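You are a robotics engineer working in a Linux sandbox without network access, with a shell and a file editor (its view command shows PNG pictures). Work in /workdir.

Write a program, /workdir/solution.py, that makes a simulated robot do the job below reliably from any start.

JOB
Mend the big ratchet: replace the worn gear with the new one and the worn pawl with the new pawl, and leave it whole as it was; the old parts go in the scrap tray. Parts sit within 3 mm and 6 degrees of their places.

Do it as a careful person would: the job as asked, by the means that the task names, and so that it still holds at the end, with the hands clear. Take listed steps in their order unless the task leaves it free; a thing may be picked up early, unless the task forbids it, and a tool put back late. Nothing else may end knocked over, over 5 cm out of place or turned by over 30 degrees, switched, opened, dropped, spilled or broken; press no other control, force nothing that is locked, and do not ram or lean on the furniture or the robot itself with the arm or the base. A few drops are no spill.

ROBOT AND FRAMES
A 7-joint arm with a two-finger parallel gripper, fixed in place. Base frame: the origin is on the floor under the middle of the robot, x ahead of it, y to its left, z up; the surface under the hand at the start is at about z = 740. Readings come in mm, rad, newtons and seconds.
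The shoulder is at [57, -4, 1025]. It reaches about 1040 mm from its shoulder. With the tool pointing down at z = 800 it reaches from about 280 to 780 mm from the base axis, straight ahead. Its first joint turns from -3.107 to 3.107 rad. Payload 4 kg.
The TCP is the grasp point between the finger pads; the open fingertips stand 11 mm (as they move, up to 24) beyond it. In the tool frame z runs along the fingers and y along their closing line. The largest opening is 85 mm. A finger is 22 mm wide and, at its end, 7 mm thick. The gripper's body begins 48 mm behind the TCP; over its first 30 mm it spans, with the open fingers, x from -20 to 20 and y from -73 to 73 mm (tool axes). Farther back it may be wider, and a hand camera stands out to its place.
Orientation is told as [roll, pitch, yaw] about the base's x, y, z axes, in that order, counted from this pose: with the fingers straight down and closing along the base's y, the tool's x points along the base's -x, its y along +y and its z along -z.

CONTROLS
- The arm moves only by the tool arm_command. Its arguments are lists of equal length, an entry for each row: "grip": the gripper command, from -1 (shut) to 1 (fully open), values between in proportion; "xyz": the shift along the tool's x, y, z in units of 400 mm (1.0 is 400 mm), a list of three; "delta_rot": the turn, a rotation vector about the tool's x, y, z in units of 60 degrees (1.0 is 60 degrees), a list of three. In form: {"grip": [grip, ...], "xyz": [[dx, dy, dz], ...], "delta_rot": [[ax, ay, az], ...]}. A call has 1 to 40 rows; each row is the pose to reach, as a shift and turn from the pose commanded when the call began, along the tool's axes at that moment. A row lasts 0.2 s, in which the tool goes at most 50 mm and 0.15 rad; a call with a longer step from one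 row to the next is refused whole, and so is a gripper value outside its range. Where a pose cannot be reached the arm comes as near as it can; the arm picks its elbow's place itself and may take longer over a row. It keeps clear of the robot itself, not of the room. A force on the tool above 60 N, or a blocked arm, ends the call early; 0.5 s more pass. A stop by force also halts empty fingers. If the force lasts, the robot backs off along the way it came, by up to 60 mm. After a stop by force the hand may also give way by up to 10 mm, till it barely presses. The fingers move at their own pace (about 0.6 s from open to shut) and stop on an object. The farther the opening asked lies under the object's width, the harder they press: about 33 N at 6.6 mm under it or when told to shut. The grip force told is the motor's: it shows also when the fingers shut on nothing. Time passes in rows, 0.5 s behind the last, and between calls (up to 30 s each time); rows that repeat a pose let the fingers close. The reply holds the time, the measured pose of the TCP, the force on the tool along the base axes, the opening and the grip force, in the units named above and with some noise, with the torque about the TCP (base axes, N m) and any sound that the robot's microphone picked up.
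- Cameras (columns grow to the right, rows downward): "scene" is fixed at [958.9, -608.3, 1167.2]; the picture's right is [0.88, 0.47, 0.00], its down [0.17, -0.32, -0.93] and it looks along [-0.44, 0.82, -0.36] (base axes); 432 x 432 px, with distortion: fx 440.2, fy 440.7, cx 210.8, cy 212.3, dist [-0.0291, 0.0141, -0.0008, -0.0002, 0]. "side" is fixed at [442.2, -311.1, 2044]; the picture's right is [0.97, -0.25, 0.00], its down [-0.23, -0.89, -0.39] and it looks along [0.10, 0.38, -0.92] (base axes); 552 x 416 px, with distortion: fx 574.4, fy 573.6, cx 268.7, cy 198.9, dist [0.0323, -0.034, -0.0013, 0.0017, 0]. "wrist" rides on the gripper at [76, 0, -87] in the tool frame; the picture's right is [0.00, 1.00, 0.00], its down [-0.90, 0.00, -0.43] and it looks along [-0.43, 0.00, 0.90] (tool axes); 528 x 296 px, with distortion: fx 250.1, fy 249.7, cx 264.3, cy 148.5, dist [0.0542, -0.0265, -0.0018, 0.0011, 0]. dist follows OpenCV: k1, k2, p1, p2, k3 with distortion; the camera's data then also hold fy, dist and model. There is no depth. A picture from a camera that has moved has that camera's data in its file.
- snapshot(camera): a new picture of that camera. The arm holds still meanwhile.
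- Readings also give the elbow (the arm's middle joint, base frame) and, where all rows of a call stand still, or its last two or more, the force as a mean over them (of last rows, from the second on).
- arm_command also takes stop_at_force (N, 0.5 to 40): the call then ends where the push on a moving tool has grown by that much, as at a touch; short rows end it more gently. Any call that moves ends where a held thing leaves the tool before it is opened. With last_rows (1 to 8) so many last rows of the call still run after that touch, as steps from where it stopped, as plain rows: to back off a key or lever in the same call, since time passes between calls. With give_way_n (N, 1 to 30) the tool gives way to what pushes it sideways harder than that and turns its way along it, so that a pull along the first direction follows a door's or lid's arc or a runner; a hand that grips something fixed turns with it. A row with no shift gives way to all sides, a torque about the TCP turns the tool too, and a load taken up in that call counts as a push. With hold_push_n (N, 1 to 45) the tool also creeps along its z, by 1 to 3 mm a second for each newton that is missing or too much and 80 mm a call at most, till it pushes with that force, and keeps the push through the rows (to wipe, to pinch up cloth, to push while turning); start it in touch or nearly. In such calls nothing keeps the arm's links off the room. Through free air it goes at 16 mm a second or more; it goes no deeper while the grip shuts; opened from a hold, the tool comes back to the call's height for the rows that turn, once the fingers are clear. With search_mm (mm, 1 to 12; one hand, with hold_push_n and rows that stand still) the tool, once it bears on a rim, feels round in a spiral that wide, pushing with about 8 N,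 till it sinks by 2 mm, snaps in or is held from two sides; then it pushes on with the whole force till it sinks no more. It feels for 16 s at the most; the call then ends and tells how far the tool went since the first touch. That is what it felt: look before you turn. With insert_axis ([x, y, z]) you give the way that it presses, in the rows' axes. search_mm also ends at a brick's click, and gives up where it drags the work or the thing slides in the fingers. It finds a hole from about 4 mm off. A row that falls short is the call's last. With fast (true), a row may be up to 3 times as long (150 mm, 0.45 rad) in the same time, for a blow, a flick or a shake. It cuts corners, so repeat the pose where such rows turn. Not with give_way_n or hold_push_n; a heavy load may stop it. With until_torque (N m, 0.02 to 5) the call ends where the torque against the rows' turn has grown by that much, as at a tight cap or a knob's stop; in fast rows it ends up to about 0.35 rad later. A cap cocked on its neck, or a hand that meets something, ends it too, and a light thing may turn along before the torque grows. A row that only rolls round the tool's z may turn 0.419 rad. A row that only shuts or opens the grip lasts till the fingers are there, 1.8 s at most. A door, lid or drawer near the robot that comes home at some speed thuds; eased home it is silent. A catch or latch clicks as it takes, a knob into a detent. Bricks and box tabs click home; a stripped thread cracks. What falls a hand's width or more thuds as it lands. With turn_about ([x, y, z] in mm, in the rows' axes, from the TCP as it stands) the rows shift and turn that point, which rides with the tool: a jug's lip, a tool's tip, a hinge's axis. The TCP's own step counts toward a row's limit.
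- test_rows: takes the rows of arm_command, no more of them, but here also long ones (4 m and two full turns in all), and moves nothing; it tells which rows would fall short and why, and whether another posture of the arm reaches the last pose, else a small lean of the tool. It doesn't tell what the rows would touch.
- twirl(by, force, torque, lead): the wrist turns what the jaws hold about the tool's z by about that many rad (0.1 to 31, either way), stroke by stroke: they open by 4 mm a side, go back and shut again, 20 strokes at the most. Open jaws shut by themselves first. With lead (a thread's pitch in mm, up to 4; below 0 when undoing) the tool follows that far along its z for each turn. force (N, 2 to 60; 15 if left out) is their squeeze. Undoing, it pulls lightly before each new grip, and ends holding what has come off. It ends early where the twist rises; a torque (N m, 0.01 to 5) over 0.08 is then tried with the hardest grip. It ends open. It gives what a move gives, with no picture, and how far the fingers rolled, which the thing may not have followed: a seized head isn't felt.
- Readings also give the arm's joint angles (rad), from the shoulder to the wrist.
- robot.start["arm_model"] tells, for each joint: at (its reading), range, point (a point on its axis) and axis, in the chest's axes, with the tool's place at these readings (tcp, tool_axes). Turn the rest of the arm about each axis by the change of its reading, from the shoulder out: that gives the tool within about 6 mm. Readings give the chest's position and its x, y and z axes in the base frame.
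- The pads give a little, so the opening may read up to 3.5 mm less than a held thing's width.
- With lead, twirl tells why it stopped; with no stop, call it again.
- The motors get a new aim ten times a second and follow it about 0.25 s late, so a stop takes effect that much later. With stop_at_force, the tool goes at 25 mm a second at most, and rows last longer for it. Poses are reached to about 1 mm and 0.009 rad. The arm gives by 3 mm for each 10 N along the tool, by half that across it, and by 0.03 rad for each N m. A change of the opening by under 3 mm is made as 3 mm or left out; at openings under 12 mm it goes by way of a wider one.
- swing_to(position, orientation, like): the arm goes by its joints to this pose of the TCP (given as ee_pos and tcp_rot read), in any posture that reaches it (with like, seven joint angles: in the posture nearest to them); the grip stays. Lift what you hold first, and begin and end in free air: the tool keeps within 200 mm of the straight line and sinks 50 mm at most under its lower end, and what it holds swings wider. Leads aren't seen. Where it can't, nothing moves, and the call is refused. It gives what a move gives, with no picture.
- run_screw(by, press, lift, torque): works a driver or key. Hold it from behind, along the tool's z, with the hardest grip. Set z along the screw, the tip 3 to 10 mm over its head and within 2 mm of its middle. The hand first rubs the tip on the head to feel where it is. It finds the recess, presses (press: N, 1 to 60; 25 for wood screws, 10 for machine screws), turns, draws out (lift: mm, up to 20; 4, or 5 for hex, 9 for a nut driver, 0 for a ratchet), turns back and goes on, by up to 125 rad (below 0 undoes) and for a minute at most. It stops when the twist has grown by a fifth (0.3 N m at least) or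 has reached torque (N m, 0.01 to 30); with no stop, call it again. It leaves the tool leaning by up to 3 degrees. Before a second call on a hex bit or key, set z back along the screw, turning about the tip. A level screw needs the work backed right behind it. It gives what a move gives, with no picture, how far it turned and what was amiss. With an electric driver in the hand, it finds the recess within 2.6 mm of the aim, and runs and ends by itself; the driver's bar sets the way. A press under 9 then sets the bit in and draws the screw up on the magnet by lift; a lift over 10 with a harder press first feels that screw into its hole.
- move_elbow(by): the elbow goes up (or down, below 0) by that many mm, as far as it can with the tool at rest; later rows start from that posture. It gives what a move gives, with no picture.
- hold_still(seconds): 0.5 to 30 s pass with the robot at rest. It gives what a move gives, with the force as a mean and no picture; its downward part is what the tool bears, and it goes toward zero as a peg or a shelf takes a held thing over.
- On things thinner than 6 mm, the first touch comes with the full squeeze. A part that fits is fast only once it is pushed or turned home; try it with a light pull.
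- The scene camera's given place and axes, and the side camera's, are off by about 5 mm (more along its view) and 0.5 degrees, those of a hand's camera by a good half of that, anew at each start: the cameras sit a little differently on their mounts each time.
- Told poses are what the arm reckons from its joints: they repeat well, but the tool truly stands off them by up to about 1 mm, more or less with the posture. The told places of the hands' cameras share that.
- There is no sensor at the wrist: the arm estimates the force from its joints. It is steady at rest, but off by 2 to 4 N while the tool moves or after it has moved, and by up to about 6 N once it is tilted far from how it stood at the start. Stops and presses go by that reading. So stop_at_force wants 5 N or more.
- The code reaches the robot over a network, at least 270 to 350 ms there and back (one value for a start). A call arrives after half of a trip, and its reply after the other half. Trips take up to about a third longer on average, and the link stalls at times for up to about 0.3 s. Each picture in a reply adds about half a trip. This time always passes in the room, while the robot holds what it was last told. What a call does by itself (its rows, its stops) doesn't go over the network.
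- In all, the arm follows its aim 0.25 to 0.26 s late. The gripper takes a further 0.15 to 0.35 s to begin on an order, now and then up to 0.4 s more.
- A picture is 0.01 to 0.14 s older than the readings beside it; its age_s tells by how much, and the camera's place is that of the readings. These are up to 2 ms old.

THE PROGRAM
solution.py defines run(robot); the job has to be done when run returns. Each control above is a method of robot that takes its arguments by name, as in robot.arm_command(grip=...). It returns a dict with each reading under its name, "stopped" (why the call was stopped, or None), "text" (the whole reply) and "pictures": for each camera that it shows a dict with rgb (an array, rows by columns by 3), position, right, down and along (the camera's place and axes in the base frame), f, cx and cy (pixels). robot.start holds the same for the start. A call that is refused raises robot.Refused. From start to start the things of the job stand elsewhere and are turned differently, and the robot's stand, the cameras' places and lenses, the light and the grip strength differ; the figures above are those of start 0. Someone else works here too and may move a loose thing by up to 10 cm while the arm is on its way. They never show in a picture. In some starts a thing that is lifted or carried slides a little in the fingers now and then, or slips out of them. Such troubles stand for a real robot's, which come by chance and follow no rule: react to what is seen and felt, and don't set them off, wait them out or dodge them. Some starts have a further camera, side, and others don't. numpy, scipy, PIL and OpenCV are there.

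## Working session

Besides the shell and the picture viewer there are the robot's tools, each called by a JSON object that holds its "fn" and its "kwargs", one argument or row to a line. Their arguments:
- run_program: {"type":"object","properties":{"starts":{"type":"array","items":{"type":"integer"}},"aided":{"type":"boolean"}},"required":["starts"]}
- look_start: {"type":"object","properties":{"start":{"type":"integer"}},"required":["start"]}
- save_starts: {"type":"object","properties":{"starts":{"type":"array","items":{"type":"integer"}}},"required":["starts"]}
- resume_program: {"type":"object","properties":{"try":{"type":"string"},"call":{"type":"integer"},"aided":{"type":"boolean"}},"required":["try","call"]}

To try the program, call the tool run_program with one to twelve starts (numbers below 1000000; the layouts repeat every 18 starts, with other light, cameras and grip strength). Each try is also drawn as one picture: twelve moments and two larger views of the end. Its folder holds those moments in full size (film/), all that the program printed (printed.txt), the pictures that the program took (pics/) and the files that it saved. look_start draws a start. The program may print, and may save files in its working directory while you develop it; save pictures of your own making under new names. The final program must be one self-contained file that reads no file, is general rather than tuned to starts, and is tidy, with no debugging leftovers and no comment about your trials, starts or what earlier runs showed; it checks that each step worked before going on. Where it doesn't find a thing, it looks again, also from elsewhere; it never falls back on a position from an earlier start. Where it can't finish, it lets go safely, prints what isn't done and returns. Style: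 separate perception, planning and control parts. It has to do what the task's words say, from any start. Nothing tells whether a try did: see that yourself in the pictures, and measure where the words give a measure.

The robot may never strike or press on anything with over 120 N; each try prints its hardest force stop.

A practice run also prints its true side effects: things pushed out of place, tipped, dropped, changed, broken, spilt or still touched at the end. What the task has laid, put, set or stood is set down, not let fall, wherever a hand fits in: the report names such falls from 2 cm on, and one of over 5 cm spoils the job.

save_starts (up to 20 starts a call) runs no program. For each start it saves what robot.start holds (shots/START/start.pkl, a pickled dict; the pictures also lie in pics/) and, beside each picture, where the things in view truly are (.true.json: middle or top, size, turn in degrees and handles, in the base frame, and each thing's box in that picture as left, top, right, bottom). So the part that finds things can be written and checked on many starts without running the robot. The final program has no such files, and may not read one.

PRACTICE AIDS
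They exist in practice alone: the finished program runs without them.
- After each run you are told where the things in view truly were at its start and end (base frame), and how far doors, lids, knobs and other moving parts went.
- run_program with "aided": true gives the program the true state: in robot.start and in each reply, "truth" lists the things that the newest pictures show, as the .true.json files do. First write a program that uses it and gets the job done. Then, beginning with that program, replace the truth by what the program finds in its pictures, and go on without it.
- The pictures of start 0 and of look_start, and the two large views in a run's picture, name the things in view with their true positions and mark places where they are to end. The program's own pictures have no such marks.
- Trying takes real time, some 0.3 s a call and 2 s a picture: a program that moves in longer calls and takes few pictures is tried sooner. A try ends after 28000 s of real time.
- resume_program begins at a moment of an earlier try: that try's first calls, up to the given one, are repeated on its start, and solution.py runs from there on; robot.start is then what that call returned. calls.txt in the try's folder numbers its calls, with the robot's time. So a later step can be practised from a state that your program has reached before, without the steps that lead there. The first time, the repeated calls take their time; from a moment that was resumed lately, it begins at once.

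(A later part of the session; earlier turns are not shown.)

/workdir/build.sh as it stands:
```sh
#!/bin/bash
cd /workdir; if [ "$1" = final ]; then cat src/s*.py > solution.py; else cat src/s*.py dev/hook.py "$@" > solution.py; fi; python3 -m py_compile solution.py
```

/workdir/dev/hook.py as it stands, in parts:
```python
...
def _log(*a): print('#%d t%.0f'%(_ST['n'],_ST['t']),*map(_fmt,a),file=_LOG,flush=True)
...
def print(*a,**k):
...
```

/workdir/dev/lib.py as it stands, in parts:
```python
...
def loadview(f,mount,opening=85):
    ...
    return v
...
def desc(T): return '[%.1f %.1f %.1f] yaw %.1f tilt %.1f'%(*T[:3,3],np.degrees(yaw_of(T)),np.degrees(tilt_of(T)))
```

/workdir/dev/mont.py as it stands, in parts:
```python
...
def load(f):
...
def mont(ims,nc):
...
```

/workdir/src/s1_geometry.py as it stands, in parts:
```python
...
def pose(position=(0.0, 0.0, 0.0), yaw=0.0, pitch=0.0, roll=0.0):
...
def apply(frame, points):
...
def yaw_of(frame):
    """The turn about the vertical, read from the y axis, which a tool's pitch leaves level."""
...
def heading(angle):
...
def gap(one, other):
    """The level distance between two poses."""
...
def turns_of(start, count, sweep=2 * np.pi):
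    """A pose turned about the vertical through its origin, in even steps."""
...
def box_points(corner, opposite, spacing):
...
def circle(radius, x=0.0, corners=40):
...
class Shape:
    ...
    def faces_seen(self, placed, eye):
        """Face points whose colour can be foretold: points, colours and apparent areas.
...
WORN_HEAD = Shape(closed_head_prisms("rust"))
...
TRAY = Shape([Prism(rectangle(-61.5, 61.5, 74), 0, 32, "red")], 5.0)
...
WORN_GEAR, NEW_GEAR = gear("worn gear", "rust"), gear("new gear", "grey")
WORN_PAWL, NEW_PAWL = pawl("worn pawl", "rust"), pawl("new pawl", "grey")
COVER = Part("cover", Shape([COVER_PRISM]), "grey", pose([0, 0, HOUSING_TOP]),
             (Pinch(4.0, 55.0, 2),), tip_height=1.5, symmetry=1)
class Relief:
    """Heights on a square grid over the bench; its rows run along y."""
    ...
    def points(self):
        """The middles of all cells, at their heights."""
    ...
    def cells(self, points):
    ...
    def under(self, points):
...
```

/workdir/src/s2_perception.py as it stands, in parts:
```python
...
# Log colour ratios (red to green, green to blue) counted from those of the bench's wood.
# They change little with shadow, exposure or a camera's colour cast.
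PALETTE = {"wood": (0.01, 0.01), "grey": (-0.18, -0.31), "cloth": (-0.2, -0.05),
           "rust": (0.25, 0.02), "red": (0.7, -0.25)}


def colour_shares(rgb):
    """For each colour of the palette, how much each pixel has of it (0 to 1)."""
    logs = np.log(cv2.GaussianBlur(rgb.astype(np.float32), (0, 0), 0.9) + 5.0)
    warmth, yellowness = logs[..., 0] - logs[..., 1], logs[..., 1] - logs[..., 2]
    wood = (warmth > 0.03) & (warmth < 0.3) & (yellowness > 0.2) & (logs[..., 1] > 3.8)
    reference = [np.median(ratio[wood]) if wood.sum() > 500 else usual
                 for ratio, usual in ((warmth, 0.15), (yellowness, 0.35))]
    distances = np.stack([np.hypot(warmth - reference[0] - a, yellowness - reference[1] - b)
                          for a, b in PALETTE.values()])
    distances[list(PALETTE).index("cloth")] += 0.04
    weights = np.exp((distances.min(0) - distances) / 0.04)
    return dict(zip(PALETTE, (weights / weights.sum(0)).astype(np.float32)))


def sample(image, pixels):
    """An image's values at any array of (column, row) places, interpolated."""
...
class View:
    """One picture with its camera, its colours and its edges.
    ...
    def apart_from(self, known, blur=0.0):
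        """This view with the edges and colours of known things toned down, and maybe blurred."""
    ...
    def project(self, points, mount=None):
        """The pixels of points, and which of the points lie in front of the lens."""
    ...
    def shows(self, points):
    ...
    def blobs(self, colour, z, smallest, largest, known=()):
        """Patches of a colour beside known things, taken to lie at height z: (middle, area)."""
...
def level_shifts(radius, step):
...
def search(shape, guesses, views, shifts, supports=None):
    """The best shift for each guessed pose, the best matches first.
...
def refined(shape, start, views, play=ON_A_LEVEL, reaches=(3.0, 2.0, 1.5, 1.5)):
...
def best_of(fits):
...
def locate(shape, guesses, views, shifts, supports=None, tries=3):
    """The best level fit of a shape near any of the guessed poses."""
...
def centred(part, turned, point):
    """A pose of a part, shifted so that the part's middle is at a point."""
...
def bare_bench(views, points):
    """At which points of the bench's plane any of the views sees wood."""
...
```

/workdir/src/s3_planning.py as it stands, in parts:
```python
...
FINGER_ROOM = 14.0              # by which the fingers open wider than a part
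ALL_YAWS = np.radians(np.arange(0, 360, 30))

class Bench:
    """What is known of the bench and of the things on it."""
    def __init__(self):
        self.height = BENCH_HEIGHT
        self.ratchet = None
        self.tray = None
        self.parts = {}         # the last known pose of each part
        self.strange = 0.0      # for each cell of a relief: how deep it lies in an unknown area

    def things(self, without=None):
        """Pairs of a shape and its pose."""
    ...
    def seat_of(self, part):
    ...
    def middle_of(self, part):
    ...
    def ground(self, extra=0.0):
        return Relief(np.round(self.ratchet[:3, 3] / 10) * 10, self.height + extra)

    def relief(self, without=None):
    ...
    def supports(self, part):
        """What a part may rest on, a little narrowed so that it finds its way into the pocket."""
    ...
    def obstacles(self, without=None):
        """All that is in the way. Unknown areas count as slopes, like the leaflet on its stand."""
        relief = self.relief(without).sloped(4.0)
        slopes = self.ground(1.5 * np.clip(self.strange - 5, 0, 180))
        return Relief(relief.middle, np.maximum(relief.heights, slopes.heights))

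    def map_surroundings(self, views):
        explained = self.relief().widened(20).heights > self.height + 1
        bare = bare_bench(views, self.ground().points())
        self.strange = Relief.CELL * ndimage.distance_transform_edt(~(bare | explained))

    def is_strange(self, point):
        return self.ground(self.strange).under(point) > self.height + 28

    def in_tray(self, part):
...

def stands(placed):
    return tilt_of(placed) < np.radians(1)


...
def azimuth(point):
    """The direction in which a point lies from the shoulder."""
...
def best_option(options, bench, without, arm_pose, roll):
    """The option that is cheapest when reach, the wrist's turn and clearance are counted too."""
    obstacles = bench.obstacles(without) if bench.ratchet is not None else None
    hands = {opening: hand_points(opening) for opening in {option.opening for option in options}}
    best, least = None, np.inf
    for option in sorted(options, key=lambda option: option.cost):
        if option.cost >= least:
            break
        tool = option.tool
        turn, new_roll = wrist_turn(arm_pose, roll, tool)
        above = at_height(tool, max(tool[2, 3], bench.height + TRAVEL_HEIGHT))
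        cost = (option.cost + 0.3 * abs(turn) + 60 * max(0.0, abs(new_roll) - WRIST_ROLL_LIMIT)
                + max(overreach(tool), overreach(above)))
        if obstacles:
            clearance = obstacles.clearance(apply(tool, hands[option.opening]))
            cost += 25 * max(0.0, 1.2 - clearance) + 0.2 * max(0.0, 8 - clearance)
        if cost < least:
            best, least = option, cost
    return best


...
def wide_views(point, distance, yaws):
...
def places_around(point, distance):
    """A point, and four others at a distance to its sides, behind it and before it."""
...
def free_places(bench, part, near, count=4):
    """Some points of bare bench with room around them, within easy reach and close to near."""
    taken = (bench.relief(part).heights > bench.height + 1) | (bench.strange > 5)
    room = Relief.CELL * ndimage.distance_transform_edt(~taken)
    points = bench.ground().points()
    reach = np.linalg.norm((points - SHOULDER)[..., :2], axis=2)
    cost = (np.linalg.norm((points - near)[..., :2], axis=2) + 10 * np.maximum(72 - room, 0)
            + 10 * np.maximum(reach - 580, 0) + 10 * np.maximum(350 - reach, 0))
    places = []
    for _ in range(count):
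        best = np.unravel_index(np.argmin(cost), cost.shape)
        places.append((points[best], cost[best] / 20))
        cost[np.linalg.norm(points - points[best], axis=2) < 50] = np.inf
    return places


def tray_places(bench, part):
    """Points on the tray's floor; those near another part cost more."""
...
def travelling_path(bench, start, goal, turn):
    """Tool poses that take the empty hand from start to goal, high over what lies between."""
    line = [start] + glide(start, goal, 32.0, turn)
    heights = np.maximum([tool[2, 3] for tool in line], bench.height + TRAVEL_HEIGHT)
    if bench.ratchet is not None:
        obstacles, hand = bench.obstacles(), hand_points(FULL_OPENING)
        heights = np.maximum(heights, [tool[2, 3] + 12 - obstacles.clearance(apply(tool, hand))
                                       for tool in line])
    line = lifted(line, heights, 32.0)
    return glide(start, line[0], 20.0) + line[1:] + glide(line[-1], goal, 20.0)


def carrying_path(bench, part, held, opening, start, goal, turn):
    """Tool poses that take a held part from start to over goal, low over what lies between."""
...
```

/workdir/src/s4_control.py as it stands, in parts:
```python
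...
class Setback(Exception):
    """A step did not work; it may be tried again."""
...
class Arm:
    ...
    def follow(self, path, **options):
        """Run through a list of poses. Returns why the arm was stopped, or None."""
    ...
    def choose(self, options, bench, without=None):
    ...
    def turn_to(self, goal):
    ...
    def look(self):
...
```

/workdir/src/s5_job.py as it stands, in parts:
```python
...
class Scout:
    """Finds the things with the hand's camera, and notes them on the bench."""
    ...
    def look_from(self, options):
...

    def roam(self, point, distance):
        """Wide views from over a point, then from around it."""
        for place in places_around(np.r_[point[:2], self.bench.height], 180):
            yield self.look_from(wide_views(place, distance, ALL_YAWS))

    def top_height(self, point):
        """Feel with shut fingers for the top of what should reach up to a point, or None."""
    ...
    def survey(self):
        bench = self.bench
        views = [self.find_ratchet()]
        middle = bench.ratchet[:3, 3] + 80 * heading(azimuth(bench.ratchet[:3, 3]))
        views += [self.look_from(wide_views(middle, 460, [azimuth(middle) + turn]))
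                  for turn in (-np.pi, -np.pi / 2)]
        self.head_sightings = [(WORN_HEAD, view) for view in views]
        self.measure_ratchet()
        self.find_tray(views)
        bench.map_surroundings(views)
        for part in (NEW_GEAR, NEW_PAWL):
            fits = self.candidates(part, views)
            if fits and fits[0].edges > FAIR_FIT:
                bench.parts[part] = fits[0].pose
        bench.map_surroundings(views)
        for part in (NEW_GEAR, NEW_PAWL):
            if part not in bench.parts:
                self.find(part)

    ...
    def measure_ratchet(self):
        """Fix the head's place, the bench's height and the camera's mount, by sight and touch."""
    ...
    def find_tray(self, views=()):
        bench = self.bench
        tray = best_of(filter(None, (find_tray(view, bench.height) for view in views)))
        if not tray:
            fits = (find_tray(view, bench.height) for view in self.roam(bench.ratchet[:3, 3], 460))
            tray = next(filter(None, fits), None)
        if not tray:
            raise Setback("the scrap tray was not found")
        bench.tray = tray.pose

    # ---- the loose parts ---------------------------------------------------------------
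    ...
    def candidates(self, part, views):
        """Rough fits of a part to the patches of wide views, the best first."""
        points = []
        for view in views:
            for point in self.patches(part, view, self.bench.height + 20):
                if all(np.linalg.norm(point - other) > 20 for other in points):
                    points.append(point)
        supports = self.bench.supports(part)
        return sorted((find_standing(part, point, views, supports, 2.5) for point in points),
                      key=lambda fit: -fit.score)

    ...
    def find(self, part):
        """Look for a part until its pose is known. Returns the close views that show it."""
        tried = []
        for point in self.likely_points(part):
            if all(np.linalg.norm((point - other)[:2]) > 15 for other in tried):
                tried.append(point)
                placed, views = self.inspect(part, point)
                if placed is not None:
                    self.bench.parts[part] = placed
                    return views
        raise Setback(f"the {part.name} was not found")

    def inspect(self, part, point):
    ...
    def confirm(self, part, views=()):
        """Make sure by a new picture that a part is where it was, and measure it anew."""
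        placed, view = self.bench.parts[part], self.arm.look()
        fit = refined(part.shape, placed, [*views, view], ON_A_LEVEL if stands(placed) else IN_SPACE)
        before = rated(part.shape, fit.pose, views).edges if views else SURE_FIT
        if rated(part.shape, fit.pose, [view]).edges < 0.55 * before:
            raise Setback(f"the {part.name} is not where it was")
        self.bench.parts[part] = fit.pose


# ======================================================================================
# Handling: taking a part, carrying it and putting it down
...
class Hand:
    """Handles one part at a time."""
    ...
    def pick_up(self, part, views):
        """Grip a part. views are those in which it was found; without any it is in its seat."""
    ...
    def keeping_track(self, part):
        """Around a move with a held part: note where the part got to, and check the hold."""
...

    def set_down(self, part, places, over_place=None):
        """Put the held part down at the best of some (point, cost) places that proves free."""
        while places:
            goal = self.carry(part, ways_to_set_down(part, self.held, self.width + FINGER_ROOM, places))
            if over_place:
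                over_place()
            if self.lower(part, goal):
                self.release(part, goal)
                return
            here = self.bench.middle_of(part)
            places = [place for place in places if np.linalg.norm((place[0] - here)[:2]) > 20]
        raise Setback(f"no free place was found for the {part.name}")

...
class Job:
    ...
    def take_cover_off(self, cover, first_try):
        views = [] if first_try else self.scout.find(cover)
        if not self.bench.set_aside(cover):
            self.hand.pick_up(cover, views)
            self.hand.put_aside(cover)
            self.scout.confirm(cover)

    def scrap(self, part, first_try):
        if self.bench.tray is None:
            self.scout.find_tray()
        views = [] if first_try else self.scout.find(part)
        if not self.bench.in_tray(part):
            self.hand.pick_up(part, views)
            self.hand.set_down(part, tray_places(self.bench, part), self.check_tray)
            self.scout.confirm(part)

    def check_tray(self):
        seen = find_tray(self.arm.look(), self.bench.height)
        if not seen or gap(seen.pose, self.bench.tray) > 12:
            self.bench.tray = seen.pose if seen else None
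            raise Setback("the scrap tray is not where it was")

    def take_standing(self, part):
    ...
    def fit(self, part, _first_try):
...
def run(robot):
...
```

```bash
cd /workdir; python3 - <<'E'
def sub(p,a,b):
    s=open(p).read(); assert s.count(a)==1,(p,a,s.count(a)); open(p,'w').write(s.replace(a,b))
p='src/s3_planning.py'
sub(p,"""        self.strange = 0.0      # for each cell of a relief: how deep it lies in an unknown area
""","""        self.middle = None      # of the work area
        self.mapped = False     # for each cell of a relief: whether it is bare or bears a known thing
""")
sub(p,"""        return Relief(np.round(self.ratchet[:3, 3] / 10) * 10, self.height + extra)
""","""        return Relief(self.middle, self.height + extra)
""")
sub(p,"""        slopes = self.ground(1.5 * np.clip(self.strange - 5, 0, 180))
""","""        slopes = self.ground(1.5 * np.clip(depths(~self.mapped) - 5, 0, 180))
""")
sub(p,"""        bare = bare_bench(views, self.ground().points())
        self.strange = Relief.CELL * ndimage.distance_transform_edt(~(bare | explained))

    def is_strange(self, point):
        return self.ground(self.strange).under(point) > self.height + 28
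""","""        self.mapped = self.mapped | explained | bare_bench(views, self.ground().points())

    def on_bench(self, points):
        \"\"\"Those of the points that lie amid the mapped area, which may have small gaps.\"\"\"
        amid = Relief(self.middle, depths(depths(~self.mapped) < 40) > 36)
        return [point for point in points if amid.under(point)]
""")
sub(p,"""def stands(placed):""","""def depths(area):
    \"\"\"How many mm each cell of a relief lies inside an area.\"\"\"
    return Relief.CELL * cv2.distanceTransform(area.astype(np.uint8), cv2.DIST_L2, 5)


def stands(placed):""")
sub(p,"""    taken = (bench.relief(part).heights > bench.height + 1) | (bench.strange > 5)
    room = Relief.CELL * ndimage.distance_transform_edt(~taken)
""","""    room = depths((bench.relief(part).heights < bench.height + 1) & (depths(~bench.mapped) < 5))
""")
sub(p,"""    obstacles = bench.obstacles(without) if bench.ratchet is not None else None
""","""    obstacles = bench.obstacles(without) if np.any(bench.mapped) else None
""")
sub(p,"""    if bench.ratchet is not None:
        obstacles, hand""","""    if np.any(bench.mapped):
        obstacles, hand""")
p='src/s5_job.py'
sub(p,"""    def roam(self, point, distance):
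        \"\"\"Wide views from over a point, then from around it.\"\"\"
        for place in places_around(np.r_[point[:2], self.bench.height], 180):
            yield self.look_from(wide_views(place, distance, ALL_YAWS))
""","""    def roam(self, point, distance):
        \"\"\"Wide views of a point and then of the whole work area, each from another side.\"\"\"
        for place in [point] + places_around(self.bench.middle, 150):
            yaws = yaw_of(self.arm.aim) + np.array([-0.8, 0.8, -1.6, 1.6])
            yield self.look_from(wide_views(np.r_[place[:2], self.bench.height], distance, yaws))
""")
sub(p,"""        middle = bench.ratchet[:3, 3] + 80 * heading(azimuth(bench.ratchet[:3, 3]))
        views += [self.look_from(wide_views(middle, 460, [azimuth(middle) + turn]))
                  for turn in (-np.pi, -np.pi / 2)]
        self.head_sightings = [(WORN_HEAD, view) for view in views]
        self.measure_ratchet()
        self.find_tray(views)
        bench.map_surroundings(views)
""","""        bench.middle = bench.ratchet[:3, 3] + 80 * heading(azimuth(bench.ratchet[:3, 3]))
        bench.mapped = False
        views += [self.look_from(wide_views(bench.middle, 460, [azimuth(bench.middle) + turn]))
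                  for turn in (-np.pi, -np.pi / 2)]
        self.head_sightings = [(WORN_HEAD, view) for view in views]
        self.measure_ratchet()
        self.find_tray(views)
        bench.map_surroundings(views)
""")
sub(p,"""            fits = (find_tray(view, bench.height) for view in self.roam(bench.ratchet[:3, 3], 460))
            tray = next(filter(None, fits), None)
        if not tray:
            raise Setback("the scrap tray was not found")
        bench.tray = tray.pose
""","""            views = self.roam(bench.middle if bench.tray is None else bench.tray[:3, 3], 460)
            tray = next(filter(None, (find_tray(view, bench.height) for view in views)), None)
        if not tray:
            raise Setback("the scrap tray was not found")
        bench.tray = tray.pose

    def confirm_tray(self, view):
        if refined(TRAY, self.bench.tray, [view]).edges < 0.6:
            self.find_tray()
""")
sub(p,"""        bench = self.bench
        return [point for point, _ in view.blobs(part.colour, z, 50, 5000, bench.things(part))
                if gap(pose(point), bench.ratchet) < 480 and not bench.is_strange(point)]
""","""        blobs = view.blobs(part.colour, z, 50, 5000, self.bench.things(part))
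        return self.bench.on_bench([point for point, _ in blobs])
""")
sub(p,"""        supports = self.bench.supports(part)
        return sorted(""","""        supports = self.bench.supports(part)
        views = [view.apart_from(self.bench.things(part)) for view in views]
        return sorted(""")
sub(p,"""                    self.bench.parts[part] = placed
                    return views
""","""                    self.bench.parts[part] = placed
                    self.bench.map_surroundings(views)
                    return views
""")
sub(p,"""        \"\"\"Make sure by a new picture that a part is where it was, and measure it anew.\"\"\"
""","""        \"\"\"Make sure by a new view that a part is where it was, and measure it anew.\"\"\"
""")
sub(p,"""        self.bench.parts[part] = fit.pose

""","""        self.bench.parts[part] = fit.pose
        return view

""")
sub(p,"""    def set_down(self, part, places, over_place=None):""","""    def set_down(self, part, places):""")
sub(p,"""            if over_place:
                over_place()
""","")
sub(p,"""        if self.bench.tray is None:
            self.scout.find_tray()
        views = [] if first_try else self.scout.find(part)
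        if not self.bench.in_tray(part):
            self.hand.pick_up(part, views)
            self.hand.set_down(part, tray_places(self.bench, part), self.check_tray)
            self.scout.confirm(part)

    def check_tray(self):
        seen = find_tray(self.arm.look(), self.bench.height)
        if not seen or gap(seen.pose, self.bench.tray) > 12:
            self.bench.tray = seen.pose if seen else None
            raise Setback("the scrap tray is not where it was")
""","""        views = []
        if not first_try:
            self.scout.find_tray()
            views = self.scout.find(part)
        if not self.bench.in_tray(part):
            self.hand.pick_up(part, views)
            self.hand.set_down(part, tray_places(self.bench, part))
            self.scout.confirm_tray(self.scout.confirm(part))
        if not self.bench.in_tray(part):
            raise Setback(f"the {part.name} is not in the scrap tray")
""")
E
cat > dev/t_survey.py <<'E'
exec(open('/workdir/dev/lib.py').read())
import re
for d in sorted(sum([glob.glob(a) for a in sys.argv[1:]],[])):
    log=open(d+'/log.txt').read()
    m=re.search(r'calibrated \[(\S+) (\S+) (\S+)\] y(\S+)',log); x,y,z,yw=map(float,m.groups())
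    fs=sorted(glob.glob(d+'/v*.pkl')); mount=pickle.load(open(fs[7],'rb'))['mount']
    views=[loadview(f,mount) for f in fs[:3]]
    b=Bench(); b.height=z; b.ratchet=pose([x,y,z],np.radians(yw)); b.parts={p:b.seat_of(p) for p in (COVER,WORN_GEAR,WORN_PAWL)}
    b.middle=b.ratchet[:3,3]+80*heading(azimuth(b.ratchet[:3,3]))
    s=Scout(None,b); t0=time.time(); s.find_tray(views); b.map_surroundings(views)
    out=[]
    for part in (NEW_GEAR,NEW_PAWL):
        fits=s.candidates(part,views); t=[v.truth[part.name] for v in views if part.name in v.truth]
        b.parts[part]=fits[0].pose
        out.append('%s err %.1f: %s'%(part.name[4:],np.linalg.norm((b.middle_of(part)-t[0]['centre'])[:2]) if t else -1,' '.join('%.2f/%.2f'%(f.edges,f.colour) for f in fits[:4])))
    print(d[9:],' | '.join(out),'%.1fs'%(time.time()-t0))
E
python3 dev/t_survey.py 'runs/016_*' 'runs/015_*'
```

```text
start12 gear err 0.8: 0.58/0.88 0.35/0.77 0.31/0.30 0.13/0.57 | pawl err 0.5: 0.43/0.81 0.35/0.86 0.12/0.85 0.16/0.41 6.1s
start0 gear err 2.2: 0.53/0.83 0.28/0.90 0.19/0.89 0.33/0.29 | pawl err 1.4: 0.52/0.79 0.27/0.97 0.26/0.74 0.20/0.99 9.9s
start1 gear err 1.9: 0.54/0.93 0.32/0.29 0.21/0.69 0.11/0.32 | pawl err 2.0: 0.52/0.79 0.25/0.57 0.14/0.34 0.11/0.37 6.3sTraceback (most recent call last):
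  File "/workdir/dev/t_survey.py", line 10, in <module>
    s=Scout(None,b); t0=time.time(); s.find_tray(views); b.map_surroundings(views)
                                     ~~~~~~~~~~~^^^^^^^
  File "all.py", line 1334, in find_tray
  File "all.py", line 1334, in <genexpr>
  File "all.py", line 1245, in roam
AttributeError: 'NoneType' object has no attribute 'aim'
```

```bash
cd /workdir; cat > dev/t_map.py <<'E'
exec(open('/workdir/dev/lib.py').read())
import re
ims=[]
for d in sys.argv[1:]:
    log=open(d+'/log.txt').read()
    m=re.search(r'calibrated \[(\S+) (\S+) (\S+)\] y(\S+)',log); x,y,z,yw=map(float,m.groups())
    fs=sorted(glob.glob(d+'/v*.pkl')); mount=pickle.load(open(fs[7],'rb'))['mount']
    views=[loadview(f,mount) for f in fs[:3]]
    b=Bench(); b.height=z; b.ratchet=pose([x,y,z],np.radians(yw)); b.parts={p:b.seat_of(p) for p in (COVER,WORN_GEAR,WORN_PAWL)}
    b.middle=b.ratchet[:3,3]+80*heading(azimuth(b.ratchet[:3,3]))
    s=Scout(None,b); fits=[find_tray(v,z) for v in views]; print(d,[f and (desc(f.pose),round(f.edges,2),round(f.colour,2)) for f in fits])
    t=best_of(filter(None,fits)); b.tray=t and t.pose
    b.map_surroundings(views)
    im=np.zeros((500,500,3),np.uint8); im[depths(depths(~b.mapped)<40)>36]=(0,0,160); im[b.mapped]=(150,150,150)
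    g=b.ground()
    for f in s.candidates(NEW_PAWL,views):
        cv2.circle(im,tuple(int(c) for c in g.cells(f.pose[:3,3])),5,(0,255,0),1); print('   ',desc(f.pose),'%.2f %.2f'%(f.edges,f.colour))
    ims.append(im[::-1].copy())
cv2.imwrite('/tmp/a.png',mont(ims,3))
E
python3 dev/t_map.py runs/016_start10 runs/016_start3 runs/016_start0
```

```text
runs/016_start10 [None, None, None]
    [413.0 377.4 739.3] yaw -176.2 tilt 0.0 0.52 0.83
    [-73.6 480.7 739.3] yaw -3.6 tilt 0.0 0.37 0.89
    [527.4 409.8 739.3] yaw -22.3 tilt 0.0 0.29 0.85
    [562.6 90.2 774.3] yaw -91.2 tilt 0.0 0.24 0.35
    [433.9 192.4 774.3] yaw -13.7 tilt 0.0 0.15 0.34
    [471.4 182.5 774.3] yaw 20.2 tilt 0.0 0.13 0.36
    [523.8 98.7 774.3] yaw -139.4 tilt 0.0 0.14 0.24
runs/016_start3 [('[283.5 395.5 738.0] yaw 135.3 tilt 0.0', 0.89, 0.7), None, None]
    [-41.6 506.8 738.0] yaw 111.2 tilt 0.0 0.36 0.96
    [476.7 543.2 738.0] yaw -10.7 tilt 0.0 0.36 0.74
    [449.5 363.8 738.0] yaw -156.7 tilt 0.0 0.23 0.88
    [590.1 133.9 773.0] yaw 154.9 tilt 0.0 0.22 0.33
    [533.5 596.7 738.0] yaw 47.9 tilt 0.0 0.08 0.97
    [467.9 226.0 773.0] yaw 61.7 tilt 0.0 0.11 0.38
    [506.7 244.9 760.0] yaw 40.9 tilt 0.0 0.12 0.30
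    [557.5 132.5 773.0] yaw -136.0 tilt 0.0 0.11 0.23
runs/016_start0 [('[354.9 250.9 739.3] yaw 136.8 tilt 0.0', 0.86, 0.75), None, None]
    [551.9 200.2 739.3] yaw -144.6 tilt 0.0 0.52 0.79
    [1073.1 117.5 739.3] yaw -178.8 tilt 0.0 0.27 0.97
    [249.4 145.6 739.3] yaw -135.4 tilt 0.0 0.26 0.74
    [860.6 -120.1 739.3] yaw 60.2 tilt 0.0 0.20 0.99
    [507.4 453.6 739.3] yaw -67.8 tilt 0.0 0.22 0.77
    [616.0 477.9 739.3] yaw 173.5 tilt 0.0 0.19 0.92
    [274.3 65.4 739.3] yaw 120.4 tilt 0.0 0.17 0.77
    [498.2 -103.5 739.3] yaw -133.4 tilt 0.0 0.11 1.00
    [546.1 80.4 774.3] yaw 123.9 tilt 0.0 0.18 0.43
    [664.9 -11.6 774.3] yaw 154.5 tilt 0.0 0.19 0.35
    [630.6 -11.7 774.3] yaw -131.8 tilt 0.0 0.16 0.22
    [574.2 105.4 761.3] yaw 119.7 tilt 0.0 0.10 0.47
```

View /tmp/a.png

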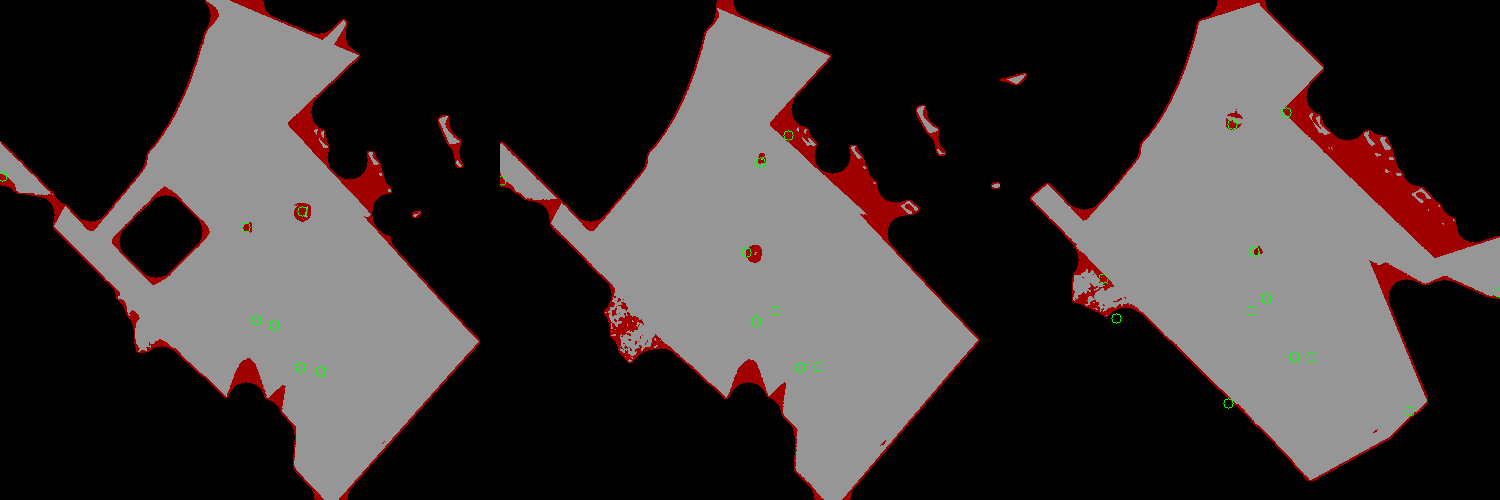

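```bash
cd /workdir; cat > dev/t_tray2.py <<'E'
exec(open('/workdir/dev/lib.py').read())
import re
ims=[]
for d in sorted(glob.glob('runs/016_*')):
    fs=sorted(glob.glob(d+'/v*.pkl')); mount=pickle.load(open(fs[7],'rb'))['mount']
    views=[loadview(f,mount) for f in fs[:3]]
    out=[]
    for v in views:
        t=v.truth.get('scrap tray')
        bl=v.blobs("red",754,1000,160000)
        f=best_of(locate(TRAY, turns_of(pose([*p[:2], 739]), 18, np.pi), [v],level_shifts(48, 4), tries=2) for p,_ in bl)
        out.append('%s %s'%([int(a) for _,a in bl],f and '%.2f/%.2f err %.0f'%(f.edges,f.colour,np.linalg.norm(f.pose[:2,3]-t['centre'][:2]) if t else -1)))
    print(d[9:],' | '.join(out))
    if d.endswith('t10'):
        for v in views:
            ims+= [v.rgb[...,::-1],(255*np.dstack([v.colours['wood'],v.colours['rust'],v.colours['red']])).astype(np.uint8)]
cv2.imwrite('/tmp/a.png',mont(ims,2))
E
python3 dev/t_tray2.py
```

```text
start0 [15337] 0.85/0.74 err 4 | [8715] 0.76/0.56 err 6 | [11122] 0.83/0.57 err 4
start1 [14629] 0.87/0.73 err 3 | [3606] 0.78/0.28 err 4 | [6213] 0.82/0.34 err 3
start10 [11426] 0.85/0.59 err 4 | [3460] 0.78/0.27 err 3 | [4915] 0.82/0.28 err 3
start11 [18197] 0.87/0.90 err 2 | [9878] 0.80/0.65 err 2 | [12087] 0.83/0.62 err 2
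start2 [13828] 0.80/0.71 err 3 | [6784] 0.79/0.46 err 2 | [8924] 0.83/0.47 err 2
start3 [12756] 0.89/0.70 err 1 | [3525] 0.80/0.27 err 1 | [5356] 0.86/0.30 err 1
start4 [13446] 0.85/0.68 err 3 | [7180] 0.78/0.49 err 1 | [8982] 0.86/0.48 err 1
start5 [11486] 0.90/0.62 err 2 | [3544] 0.83/0.25 err 2 | [4394] 0.73/0.25 err 3
start6 [15457] 0.90/0.78 err 3 | [3693] 0.84/0.26 err 3 | [4269] 0.78/0.26 err 7
start7 [11792] 0.89/0.63 err 3 | [3661] 0.83/0.26 err 2 | [5419] 0.85/0.30 err 3
start8 [13557] 0.86/0.70 err 4 | [3546] 0.76/0.26 err 5 | [4609] 0.75/0.27 err 5
start9 [19513] 0.89/0.98 err 3 | [19125] 0.89/0.97 err 3 | [19065] 0.89/0.96 err 3
```

View /tmp/a.png

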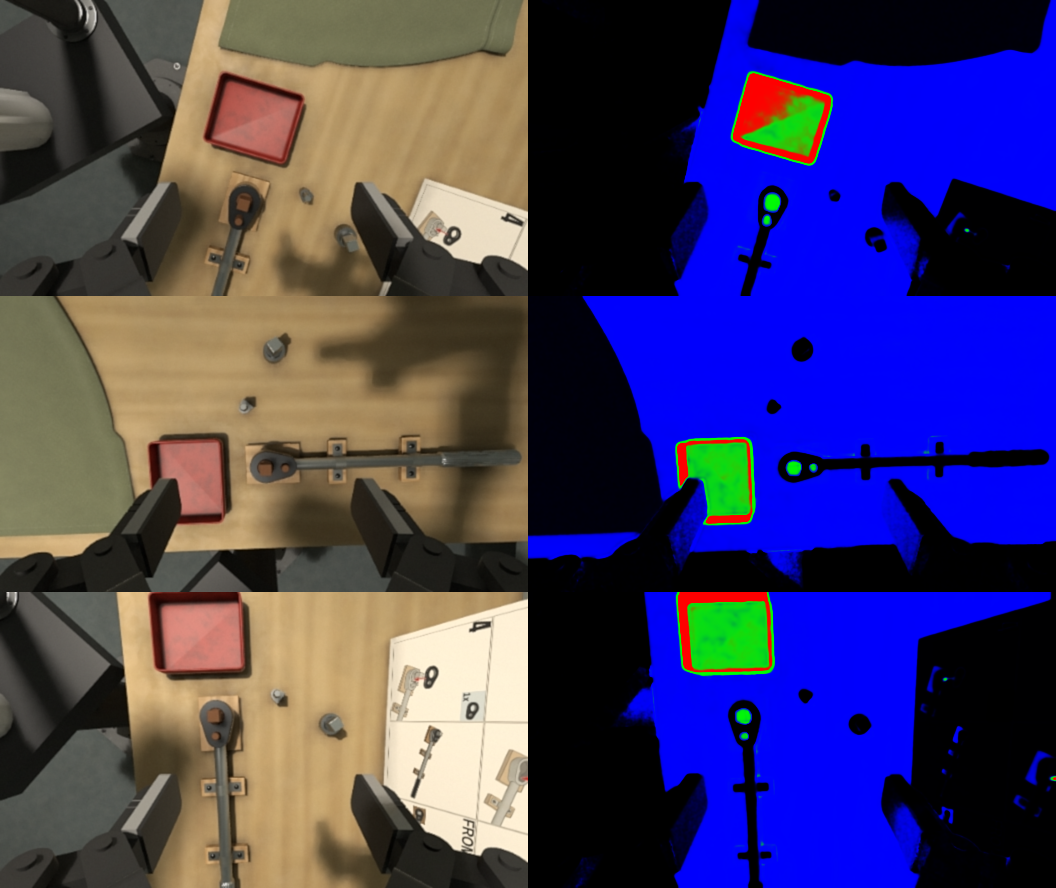

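```bash
cd /workdir; cat > dev/t_pink.py <<'E'
exec(open('/workdir/dev/lib.py').read())
def ratios(rgb):
    logs = np.log(cv2.GaussianBlur(rgb.astype(np.float32), (0, 0), 0.9) + 5.0)
    w, y = logs[..., 0] - logs[..., 1], logs[..., 1] - logs[..., 2]
    wood = (w > 0.03) & (w < 0.3) & (y > 0.2) & (logs[..., 1] > 3.8)
    return np.dstack([w-np.median(w[wood]),y-np.median(y[wood])])
import matplotlib; matplotlib.use('Agg'); import matplotlib.pyplot as plt
plt.figure(figsize=(10,7))
for d in sorted(glob.glob('runs/016_*')):
    fs=sorted(glob.glob(d+'/v*.pkl')); mount=pickle.load(open(fs[7],'rb'))['mount']
    for f in fs[:12]:
        v=loadview(f,mount); R=ratios(v.rgb)
        t=v.truth.get('scrap tray')
        if t and f in fs[:6]:
            T=pose([*t['centre'][:2],739],np.radians(t['yaw'])); P=apply(T,box_points((-35,-45,4),(35,45,4),14)); P=P[v.shows(P)]
            s=sample(R,v.project(P)[0]); plt.plot(*s.T,'r.',ms=1)
        for part in (WORN_GEAR,WORN_PAWL):
            t=v.truth.get(part.name)
            if t and t['tilt']<3 and (f in fs[:6] or t['centre'][2]<772):
                T=centred(part,pose(yaw=np.radians(t['yaw'])),np.array(t['centre'])-[0,0,1]); P,_,a=part.shape.faces_seen(T,v.eye)
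                P=P[(a>0.3)&((P[:,2]>40)|(t['centre'][2]<772))]; P=apply(T,P)[::12]; P=P[v.shows(P)]
                if len(P): plt.plot(*sample(R,v.project(P)[0]).T,'g.' if t['centre'][2]>772 else 'b.',ms=1)
for k,p in PALETTE.items(): plt.plot(*p,'ko'); plt.text(*p,k)
plt.grid(); plt.xlim(-.3,1.2); plt.ylim(-.5,.4); plt.savefig('/tmp/a.png',dpi=90)
E
python3 dev/t_pink.py
```

```text
Traceback (most recent call last):
  File "/workdir/dev/t_pink.py", line 7, in <module>
    import matplotlib; matplotlib.use('Agg'); import matplotlib.pyplot as plt
    ^^^^^^^^^^^^^^^^^
ModuleNotFoundError: No module named 'matplotlib'
```

View /tmp/a.png

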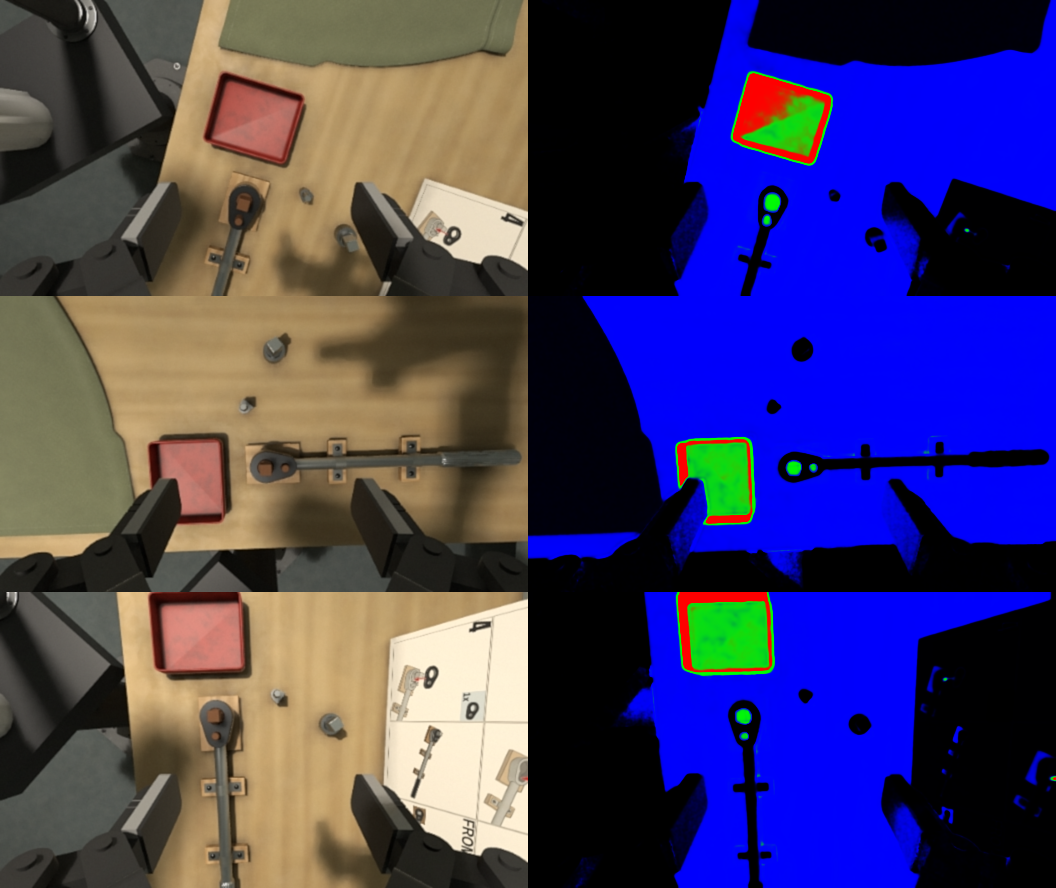

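```bash
cd /workdir; python3 - <<'E'
s=open('dev/t_pink.py').read()
s=s.replace("""import matplotlib; matplotlib.use('Agg'); import matplotlib.pyplot as plt
plt.figure(figsize=(10,7))
""","""im=np.full((600,1000,3),255,np.uint8)
def px(a,b): return int((a+.3)*660),int((.4-b)*660)
for a in np.arange(-.2,1.2,.2): cv2.line(im,px(a,-.5),px(a,.4),(220,)*3); cv2.putText(im,'%.1f'%a,px(a,-.48),0,.4,(0,0,0))
for b in np.arange(-.4,.4,.1): cv2.line(im,px(-.3,b),px(1.2,b),(220,)*3); cv2.putText(im,'%.1f'%b,px(-.29,b),0,.4,(0,0,0))
class plt:
    @staticmethod
    def plot(x,y,c,ms=1):
        for a,b in zip(np.atleast_1d(x),np.atleast_1d(y)): cv2.circle(im,px(a,b),4 if c=='ko' else 0,{'r':(0,0,255),'g':(0,160,0),'b':(255,0,0),'k':(0,0,0)}[c[0]],-1)
    @staticmethod
    def text(a,b,k): cv2.putText(im,k,px(a,b),0,.6,(0,0,0))
""").replace("plt.grid(); plt.xlim(-.3,1.2); plt.ylim(-.5,.4); plt.savefig('/tmp/a.png',dpi=90)","cv2.imwrite('/tmp/a.png',im)")
open('dev/t_pink.py','w').write(s)
E
python3 dev/t_pink.py
```

```text
(no output)
```

View /tmp/a.png

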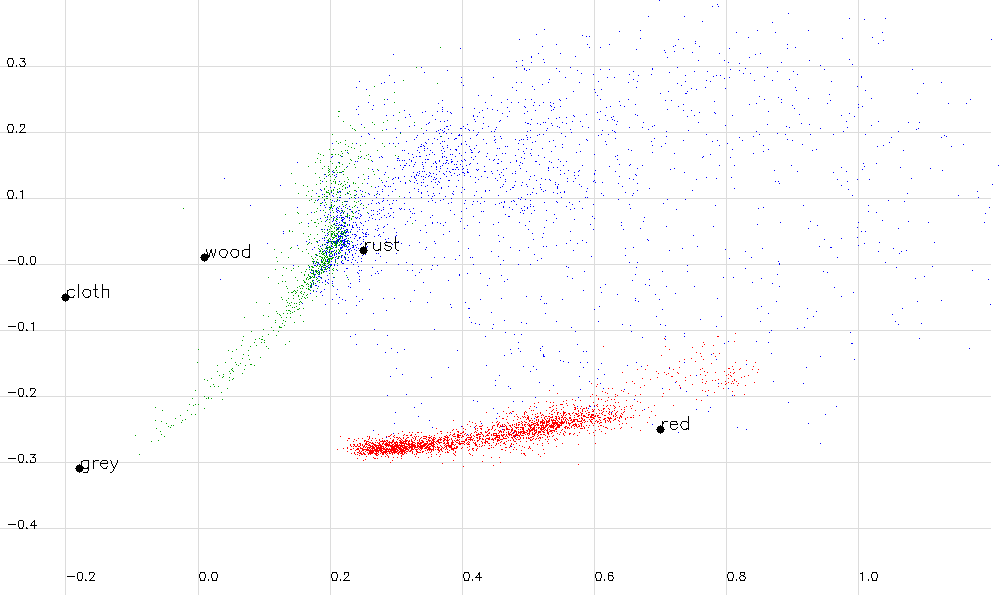

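```bash
cd /workdir; cat > dev/ed.py <<'E'
def sub(p,a,b):
    p='/workdir/src/'+[f for f in __import__('os').listdir('/workdir/src') if f.startswith('s%d'%p)][0]
    s=open(p).read(); assert s.count(a)==1,(p,a,s.count(a)); open(p,'w').write(s.replace(a,b))
E
python3 - <<'E'
exec(open('/workdir/dev/ed.py').read())
sub(2,"""# They change little with shadow, exposure or a camera's colour cast.
PALETTE = {"wood": (0.01, 0.01), "grey": (-0.18, -0.31), "cloth": (-0.2, -0.05),
           "rust": (0.25, 0.02), "red": (0.7, -0.25)}
""","""# They change little with shadow, exposure or a camera's colour cast. Glare turns red to pink.
PALETTE = {"wood": [(0.01, 0.01)], "grey": [(-0.18, -0.31)], "cloth": [(-0.2, -0.05)],
           "rust": [(0.25, 0.02)], "red": [(0.7, -0.25), (0.38, -0.3)]}
""")
sub(2,"""    reference = [np.median(ratio[wood]) if wood.sum() > 500 else usual
                 for ratio, usual in ((warmth, 0.15), (yellowness, 0.35))]
    distances = np.stack([np.hypot(warmth - reference[0] - a, yellowness - reference[1] - b)
                          for a, b in PALETTE.values()])
""","""    warmth, yellowness = (ratio - (np.median(ratio[wood]) if wood.sum() > 500 else usual)
                          for ratio, usual in ((warmth, 0.15), (yellowness, 0.35)))
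    distances = np.stack([np.min([np.hypot(warmth - a, yellowness - b) for a, b in shades], axis=0)
                          for shades in PALETTE.values()])
""")
sub(3,"""        self.mapped = self.mapped | explained | bare_bench(views, self.ground().points())
""","""        seen = self.mapped | explained | bare_bench(views, self.ground().points())
        areas, _ = ndimage.label(ndimage.binary_opening(seen, iterations=4))
        self.mapped = areas == Relief(self.middle, areas).under(self.ratchet[:3, 3])
""")
sub(3,"""        return [point for point in points if amid.under(point)]
""","""        return [point for point in points
                if amid.under(point) and np.linalg.norm((point - self.middle)[:2]) < WORK_RADIUS]
""")
sub(3,"""ALL_YAWS = ""","""WORK_RADIUS = 400.0             # about the middle of the work area
ALL_YAWS = """)
E
python3 dev/t_tray2.py; python3 dev/t_survey.py 'runs/016_*' 'runs/015_*'; ls shots | wc -l; ls shots | tr '\n' ' '
```

```text
start0 [19723] 0.78/0.96 err 5 | [15413] 0.82/0.94 err 2 | [19923] 0.86/0.95 err 2
start1 [19894] 0.88/0.99 err 2 | [15436] 0.84/0.95 err 2 | [19959] 0.78/0.98 err 4
start10 [19902] 0.88/0.99 err 3 | [14782] 0.85/0.96 err 2 | [19476] 0.86/0.96 err 2
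start11 [19574] 0.87/0.99 err 2 | [15392] 0.80/0.96 err 2 | [20232] 0.83/0.96 err 2
start2 [19803] 0.87/0.99 err 2 | [16458] 0.80/0.93 err 2 | [20094] 0.84/0.95 err 1
start3 [19705] 0.85/0.98 err 2 | [14906] 0.74/0.92 err 4 | [19736] 0.85/0.97 err 1
start4 [19835] 0.81/0.97 err 3 | [16285] 0.78/0.94 err 1 | [19963] 0.86/0.96 err 1
start5 [19834] 0.83/0.98 err 3 | [15724] 0.83/0.97 err 2 | [18823] 0.81/0.97 err 3
start6 [19822] 0.90/0.99 err 3 | [16084] 0.82/0.94 err 3 | [17838] 0.78/0.95 err 6
start7 [20088] 0.87/0.99 err 4 | [16961] 0.83/0.96 err 2 | [19731] 0.85/0.95 err 3
start8 [19916] 0.87/0.99 err 4 | [15750] 0.83/0.96 err 3 | [19038] 0.87/0.97 err 2
start9 [19839] 0.89/1.00 err 3 | [19747] 0.89/1.00 err 3 | [19691] 0.89/1.00 err 3
start12 gear err 0.8: 0.58/0.88 0.31/0.30 0.15/0.19 0.10/0.29 | pawl err 0.5: 0.43/0.81 0.16/0.41 0.15/0.37 0.13/0.36 5.6s
start0 gear err 2.2: 0.53/0.83 0.33/0.29 0.16/0.64 0.08/1.00 | pawl err 1.4: 0.52/0.79 0.26/0.74 0.11/1.00 0.18/0.43 6.7s
start1 gear err 1.9: 0.54/0.93 0.32/0.29 0.11/0.32 0.08/0.30 | pawl err 2.0: 0.52/0.79 0.14/0.34 0.11/0.37 0.10/0.19 5.4s
start10 gear err 1.2: 0.58/0.87 0.34/0.32 0.16/0.28 0.14/0.21 | pawl err 0.5: 0.52/0.83 0.24/0.35 0.15/0.34 0.13/0.36 5.4s
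start11 gear err 1.1: 0.53/0.91 0.20/0.31 0.09/0.93 0.13/0.29 | pawl err 1.0: 0.35/0.81 0.13/1.00 0.20/0.36 0.16/0.45 6.2s
start2 gear err 0.2: 0.54/0.89 0.39/0.20 0.15/0.70 0.12/0.29 | pawl err 0.3: 0.52/0.57 0.30/0.81 0.20/0.35 0.18/0.40 6.2s
start3 gear err 2.3: 0.52/0.92 0.30/0.20 0.15/0.19 0.06/0.95 | pawl err 1.3: 0.36/0.74 0.22/0.33 0.08/0.97 0.11/0.38 6.4s
start4 gear err 0.3: 0.56/0.88 0.33/0.30 0.14/0.61 0.13/0.57 | pawl err 0.5: 0.43/0.83 0.28/0.72 0.18/0.62 0.20/0.35 7.4s
start5 gear err 0.7: 0.53/0.79 0.53/0.79 0.35/0.23 0.16/0.28 | pawl err 1.2: 0.46/0.71 0.23/0.36 0.13/0.37 0.13/0.32 5.9s
start6 gear err 1.0: 0.55/0.92 0.17/1.00 0.35/0.19 0.15/0.87 | pawl err 1.1: 0.48/0.57 0.24/1.00 0.14/1.00 0.23/0.23 6.6s
start7 gear err 0.2: 0.52/0.90 0.30/0.20 0.11/0.99 0.13/0.66 | pawl err 0.5: 0.48/0.59 0.25/0.79 0.16/1.00 0.15/0.46 8.0s
start8 gear err 1.2: 0.45/0.92 0.27/0.92 0.22/0.67 0.31/0.25 | pawl err 1.1: 0.45/0.76 0.36/0.87 0.25/0.66 0.19/0.88 7.3s
start9 gear err 2.0: 0.52/0.76 0.52/0.76 0.22/0.94 0.27/0.47 | pawl err 1.0: 0.46/0.96 0.26/0.80 0.21/0.40 0.20/0.42 7.1s
18
0 1 10 11 12 13 14 15 16 17 2 3 4 5 6 7 8 9 
```

```bash
cd /workdir; cat > dev/t_hint.py <<'E'
exec(open('/workdir/dev/lib.py').read())
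import json
for d in sorted(glob.glob('shots/*'),key=lambda s:int(s.split('/')[1])):
    st=pickle.load(open(d+'/start.pkl','rb'))
    scene=View(st['pictures']['scene'],np.zeros(6))
    hints = sorted(scene.blobs("red", 755, 8000, 150000), key=lambda blob: -blob[1])
    pl=[(p[:2].round(),int(a)) for p,a in hints if 250<np.linalg.norm(p[:2])<850]
    tr=[t for f in glob.glob(d+'/pics/*.true.json') for t in (lambda j:j if isinstance(j,list) else j.get('things',j.get('truth',[])))(json.load(open(f))) if 'tray' in t.get('name','')]
    print(d[6:],pl[:2],tr and (tr[0].get('centre') or tr[0].get('top')))
E
python3 dev/t_hint.py
cat > dev/fault.py <<'E'


# ---- development only: drops on purpose, to exercise the recovery ----
_FA={'rng':None,'n':0}
def _faulty_carry(self, part, options):
    arm=self.arm
    if _FA['rng'] is None: _FA['rng']=np.random.default_rng(int(arm.robot.start['pictures']['wrist']['rgb'].sum())+_SALT)
    rng=_FA['rng']
    if _FA['n']<_MAXF and part.name in _WHICH and rng.random()<_PF:
        _FA['n']+=1
        goal=arm.choose(options,self.bench,part).tool
        path=carrying_path(self.bench,part,self.held,self.width,arm.aim,goal,arm.turn_to(goal))
        k=int(rng.integers(3,len(path)+1))
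        _log('>>> FAULT',part.name,k,len(path))
        with self.keeping_track(part):
            T=[np.linalg.inv(arm.aim)@t for t in path[:k+3]]
            if len(T)>40 or max(np.linalg.norm(Rotation.from_matrix(t[:3,:3]).as_rotvec()) for t in T)>2.9:
                arm.run(path[:k-2]); path=path[k-2:]; k=2; T=[np.linalg.inv(arm.aim)@t for t in path[:k+3]]
            T+=[T[-1]]*(k+3-len(T))
            g=2*(self.width+25)/85-1
            arm.reading=arm.robot.arm_command(grip=[-1.0]*(k-2)+[min(g,1.0)]*5,xyz=[(t[:3,3]/400).tolist() for t in T],
                delta_rot=[(Rotation.from_matrix(t[:3,:3]).as_rotvec()/np.radians(60)).tolist() for t in T])
            arm.aim=arm.measured
            arm.grip=min(g,1.0); arm.follow([arm.aim]*2)
            raise Setback('dropped on purpose')
    return _carry(self,part,options)
_carry=Hand.carry; Hand.carry=_faulty_carry
E
cat > dev/f_all.py <<'E'
_SALT=0; _MAXF=3; _PF=0.5; _WHICH=('cover','worn gear','worn pawl','new gear','new pawl')
E
./build.sh dev/fault.py dev/f_all.py
```

```text
0 [(array([359., 247.]), 23003)] [354.0, 255.0, 744.0]
1 [(array([410., 389.]), 23747)] [424.0, 396.0, 744.0]
2 [(array([356., 265.]), 22698)] [354.0, 255.0, 744.0]
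3 [(array([277., 390.]), 25783)] [283.0, 396.0, 744.0]
4 [(array([362., 242.]), 22557)] [354.0, 255.0, 744.0]
5 [(array([285., 384.]), 23969)] [283.0, 396.0, 744.0]
6 [(array([331., 411.]), 24578)] [353.0, 396.0, 744.0]
7 [(array([364., 317.]), 24419)] [353.0, 325.0, 744.0]
8 [(array([246., 364.]), 23956)] [247.0, 361.0, 744.0]
9 [(array([421., 418.]), 28352)] [445.0, 380.0, 744.0]
10 [(array([264., 373.]), 24302)] [247.0, 361.0, 744.0]
11 [(array([101., 372.]), 25618)] [120.0, 380.0, 744.0]
12 [(array([276., 327.]), 22629)] [283.0, 325.0, 744.0]
13 [(array([367., 396.]), 26757)] [389.0, 361.0, 744.0]
14 [(array([363., 329.]), 23318)] [353.0, 325.0, 744.0]
15 [(array([406., 364.]), 24374)] [389.0, 361.0, 744.0]
16 [(array([432., 324.]), 22866)] [424.0, 325.0, 744.0]
17 [(array([396., 371.]), 24326)] [389.0, 361.0, 744.0]
```

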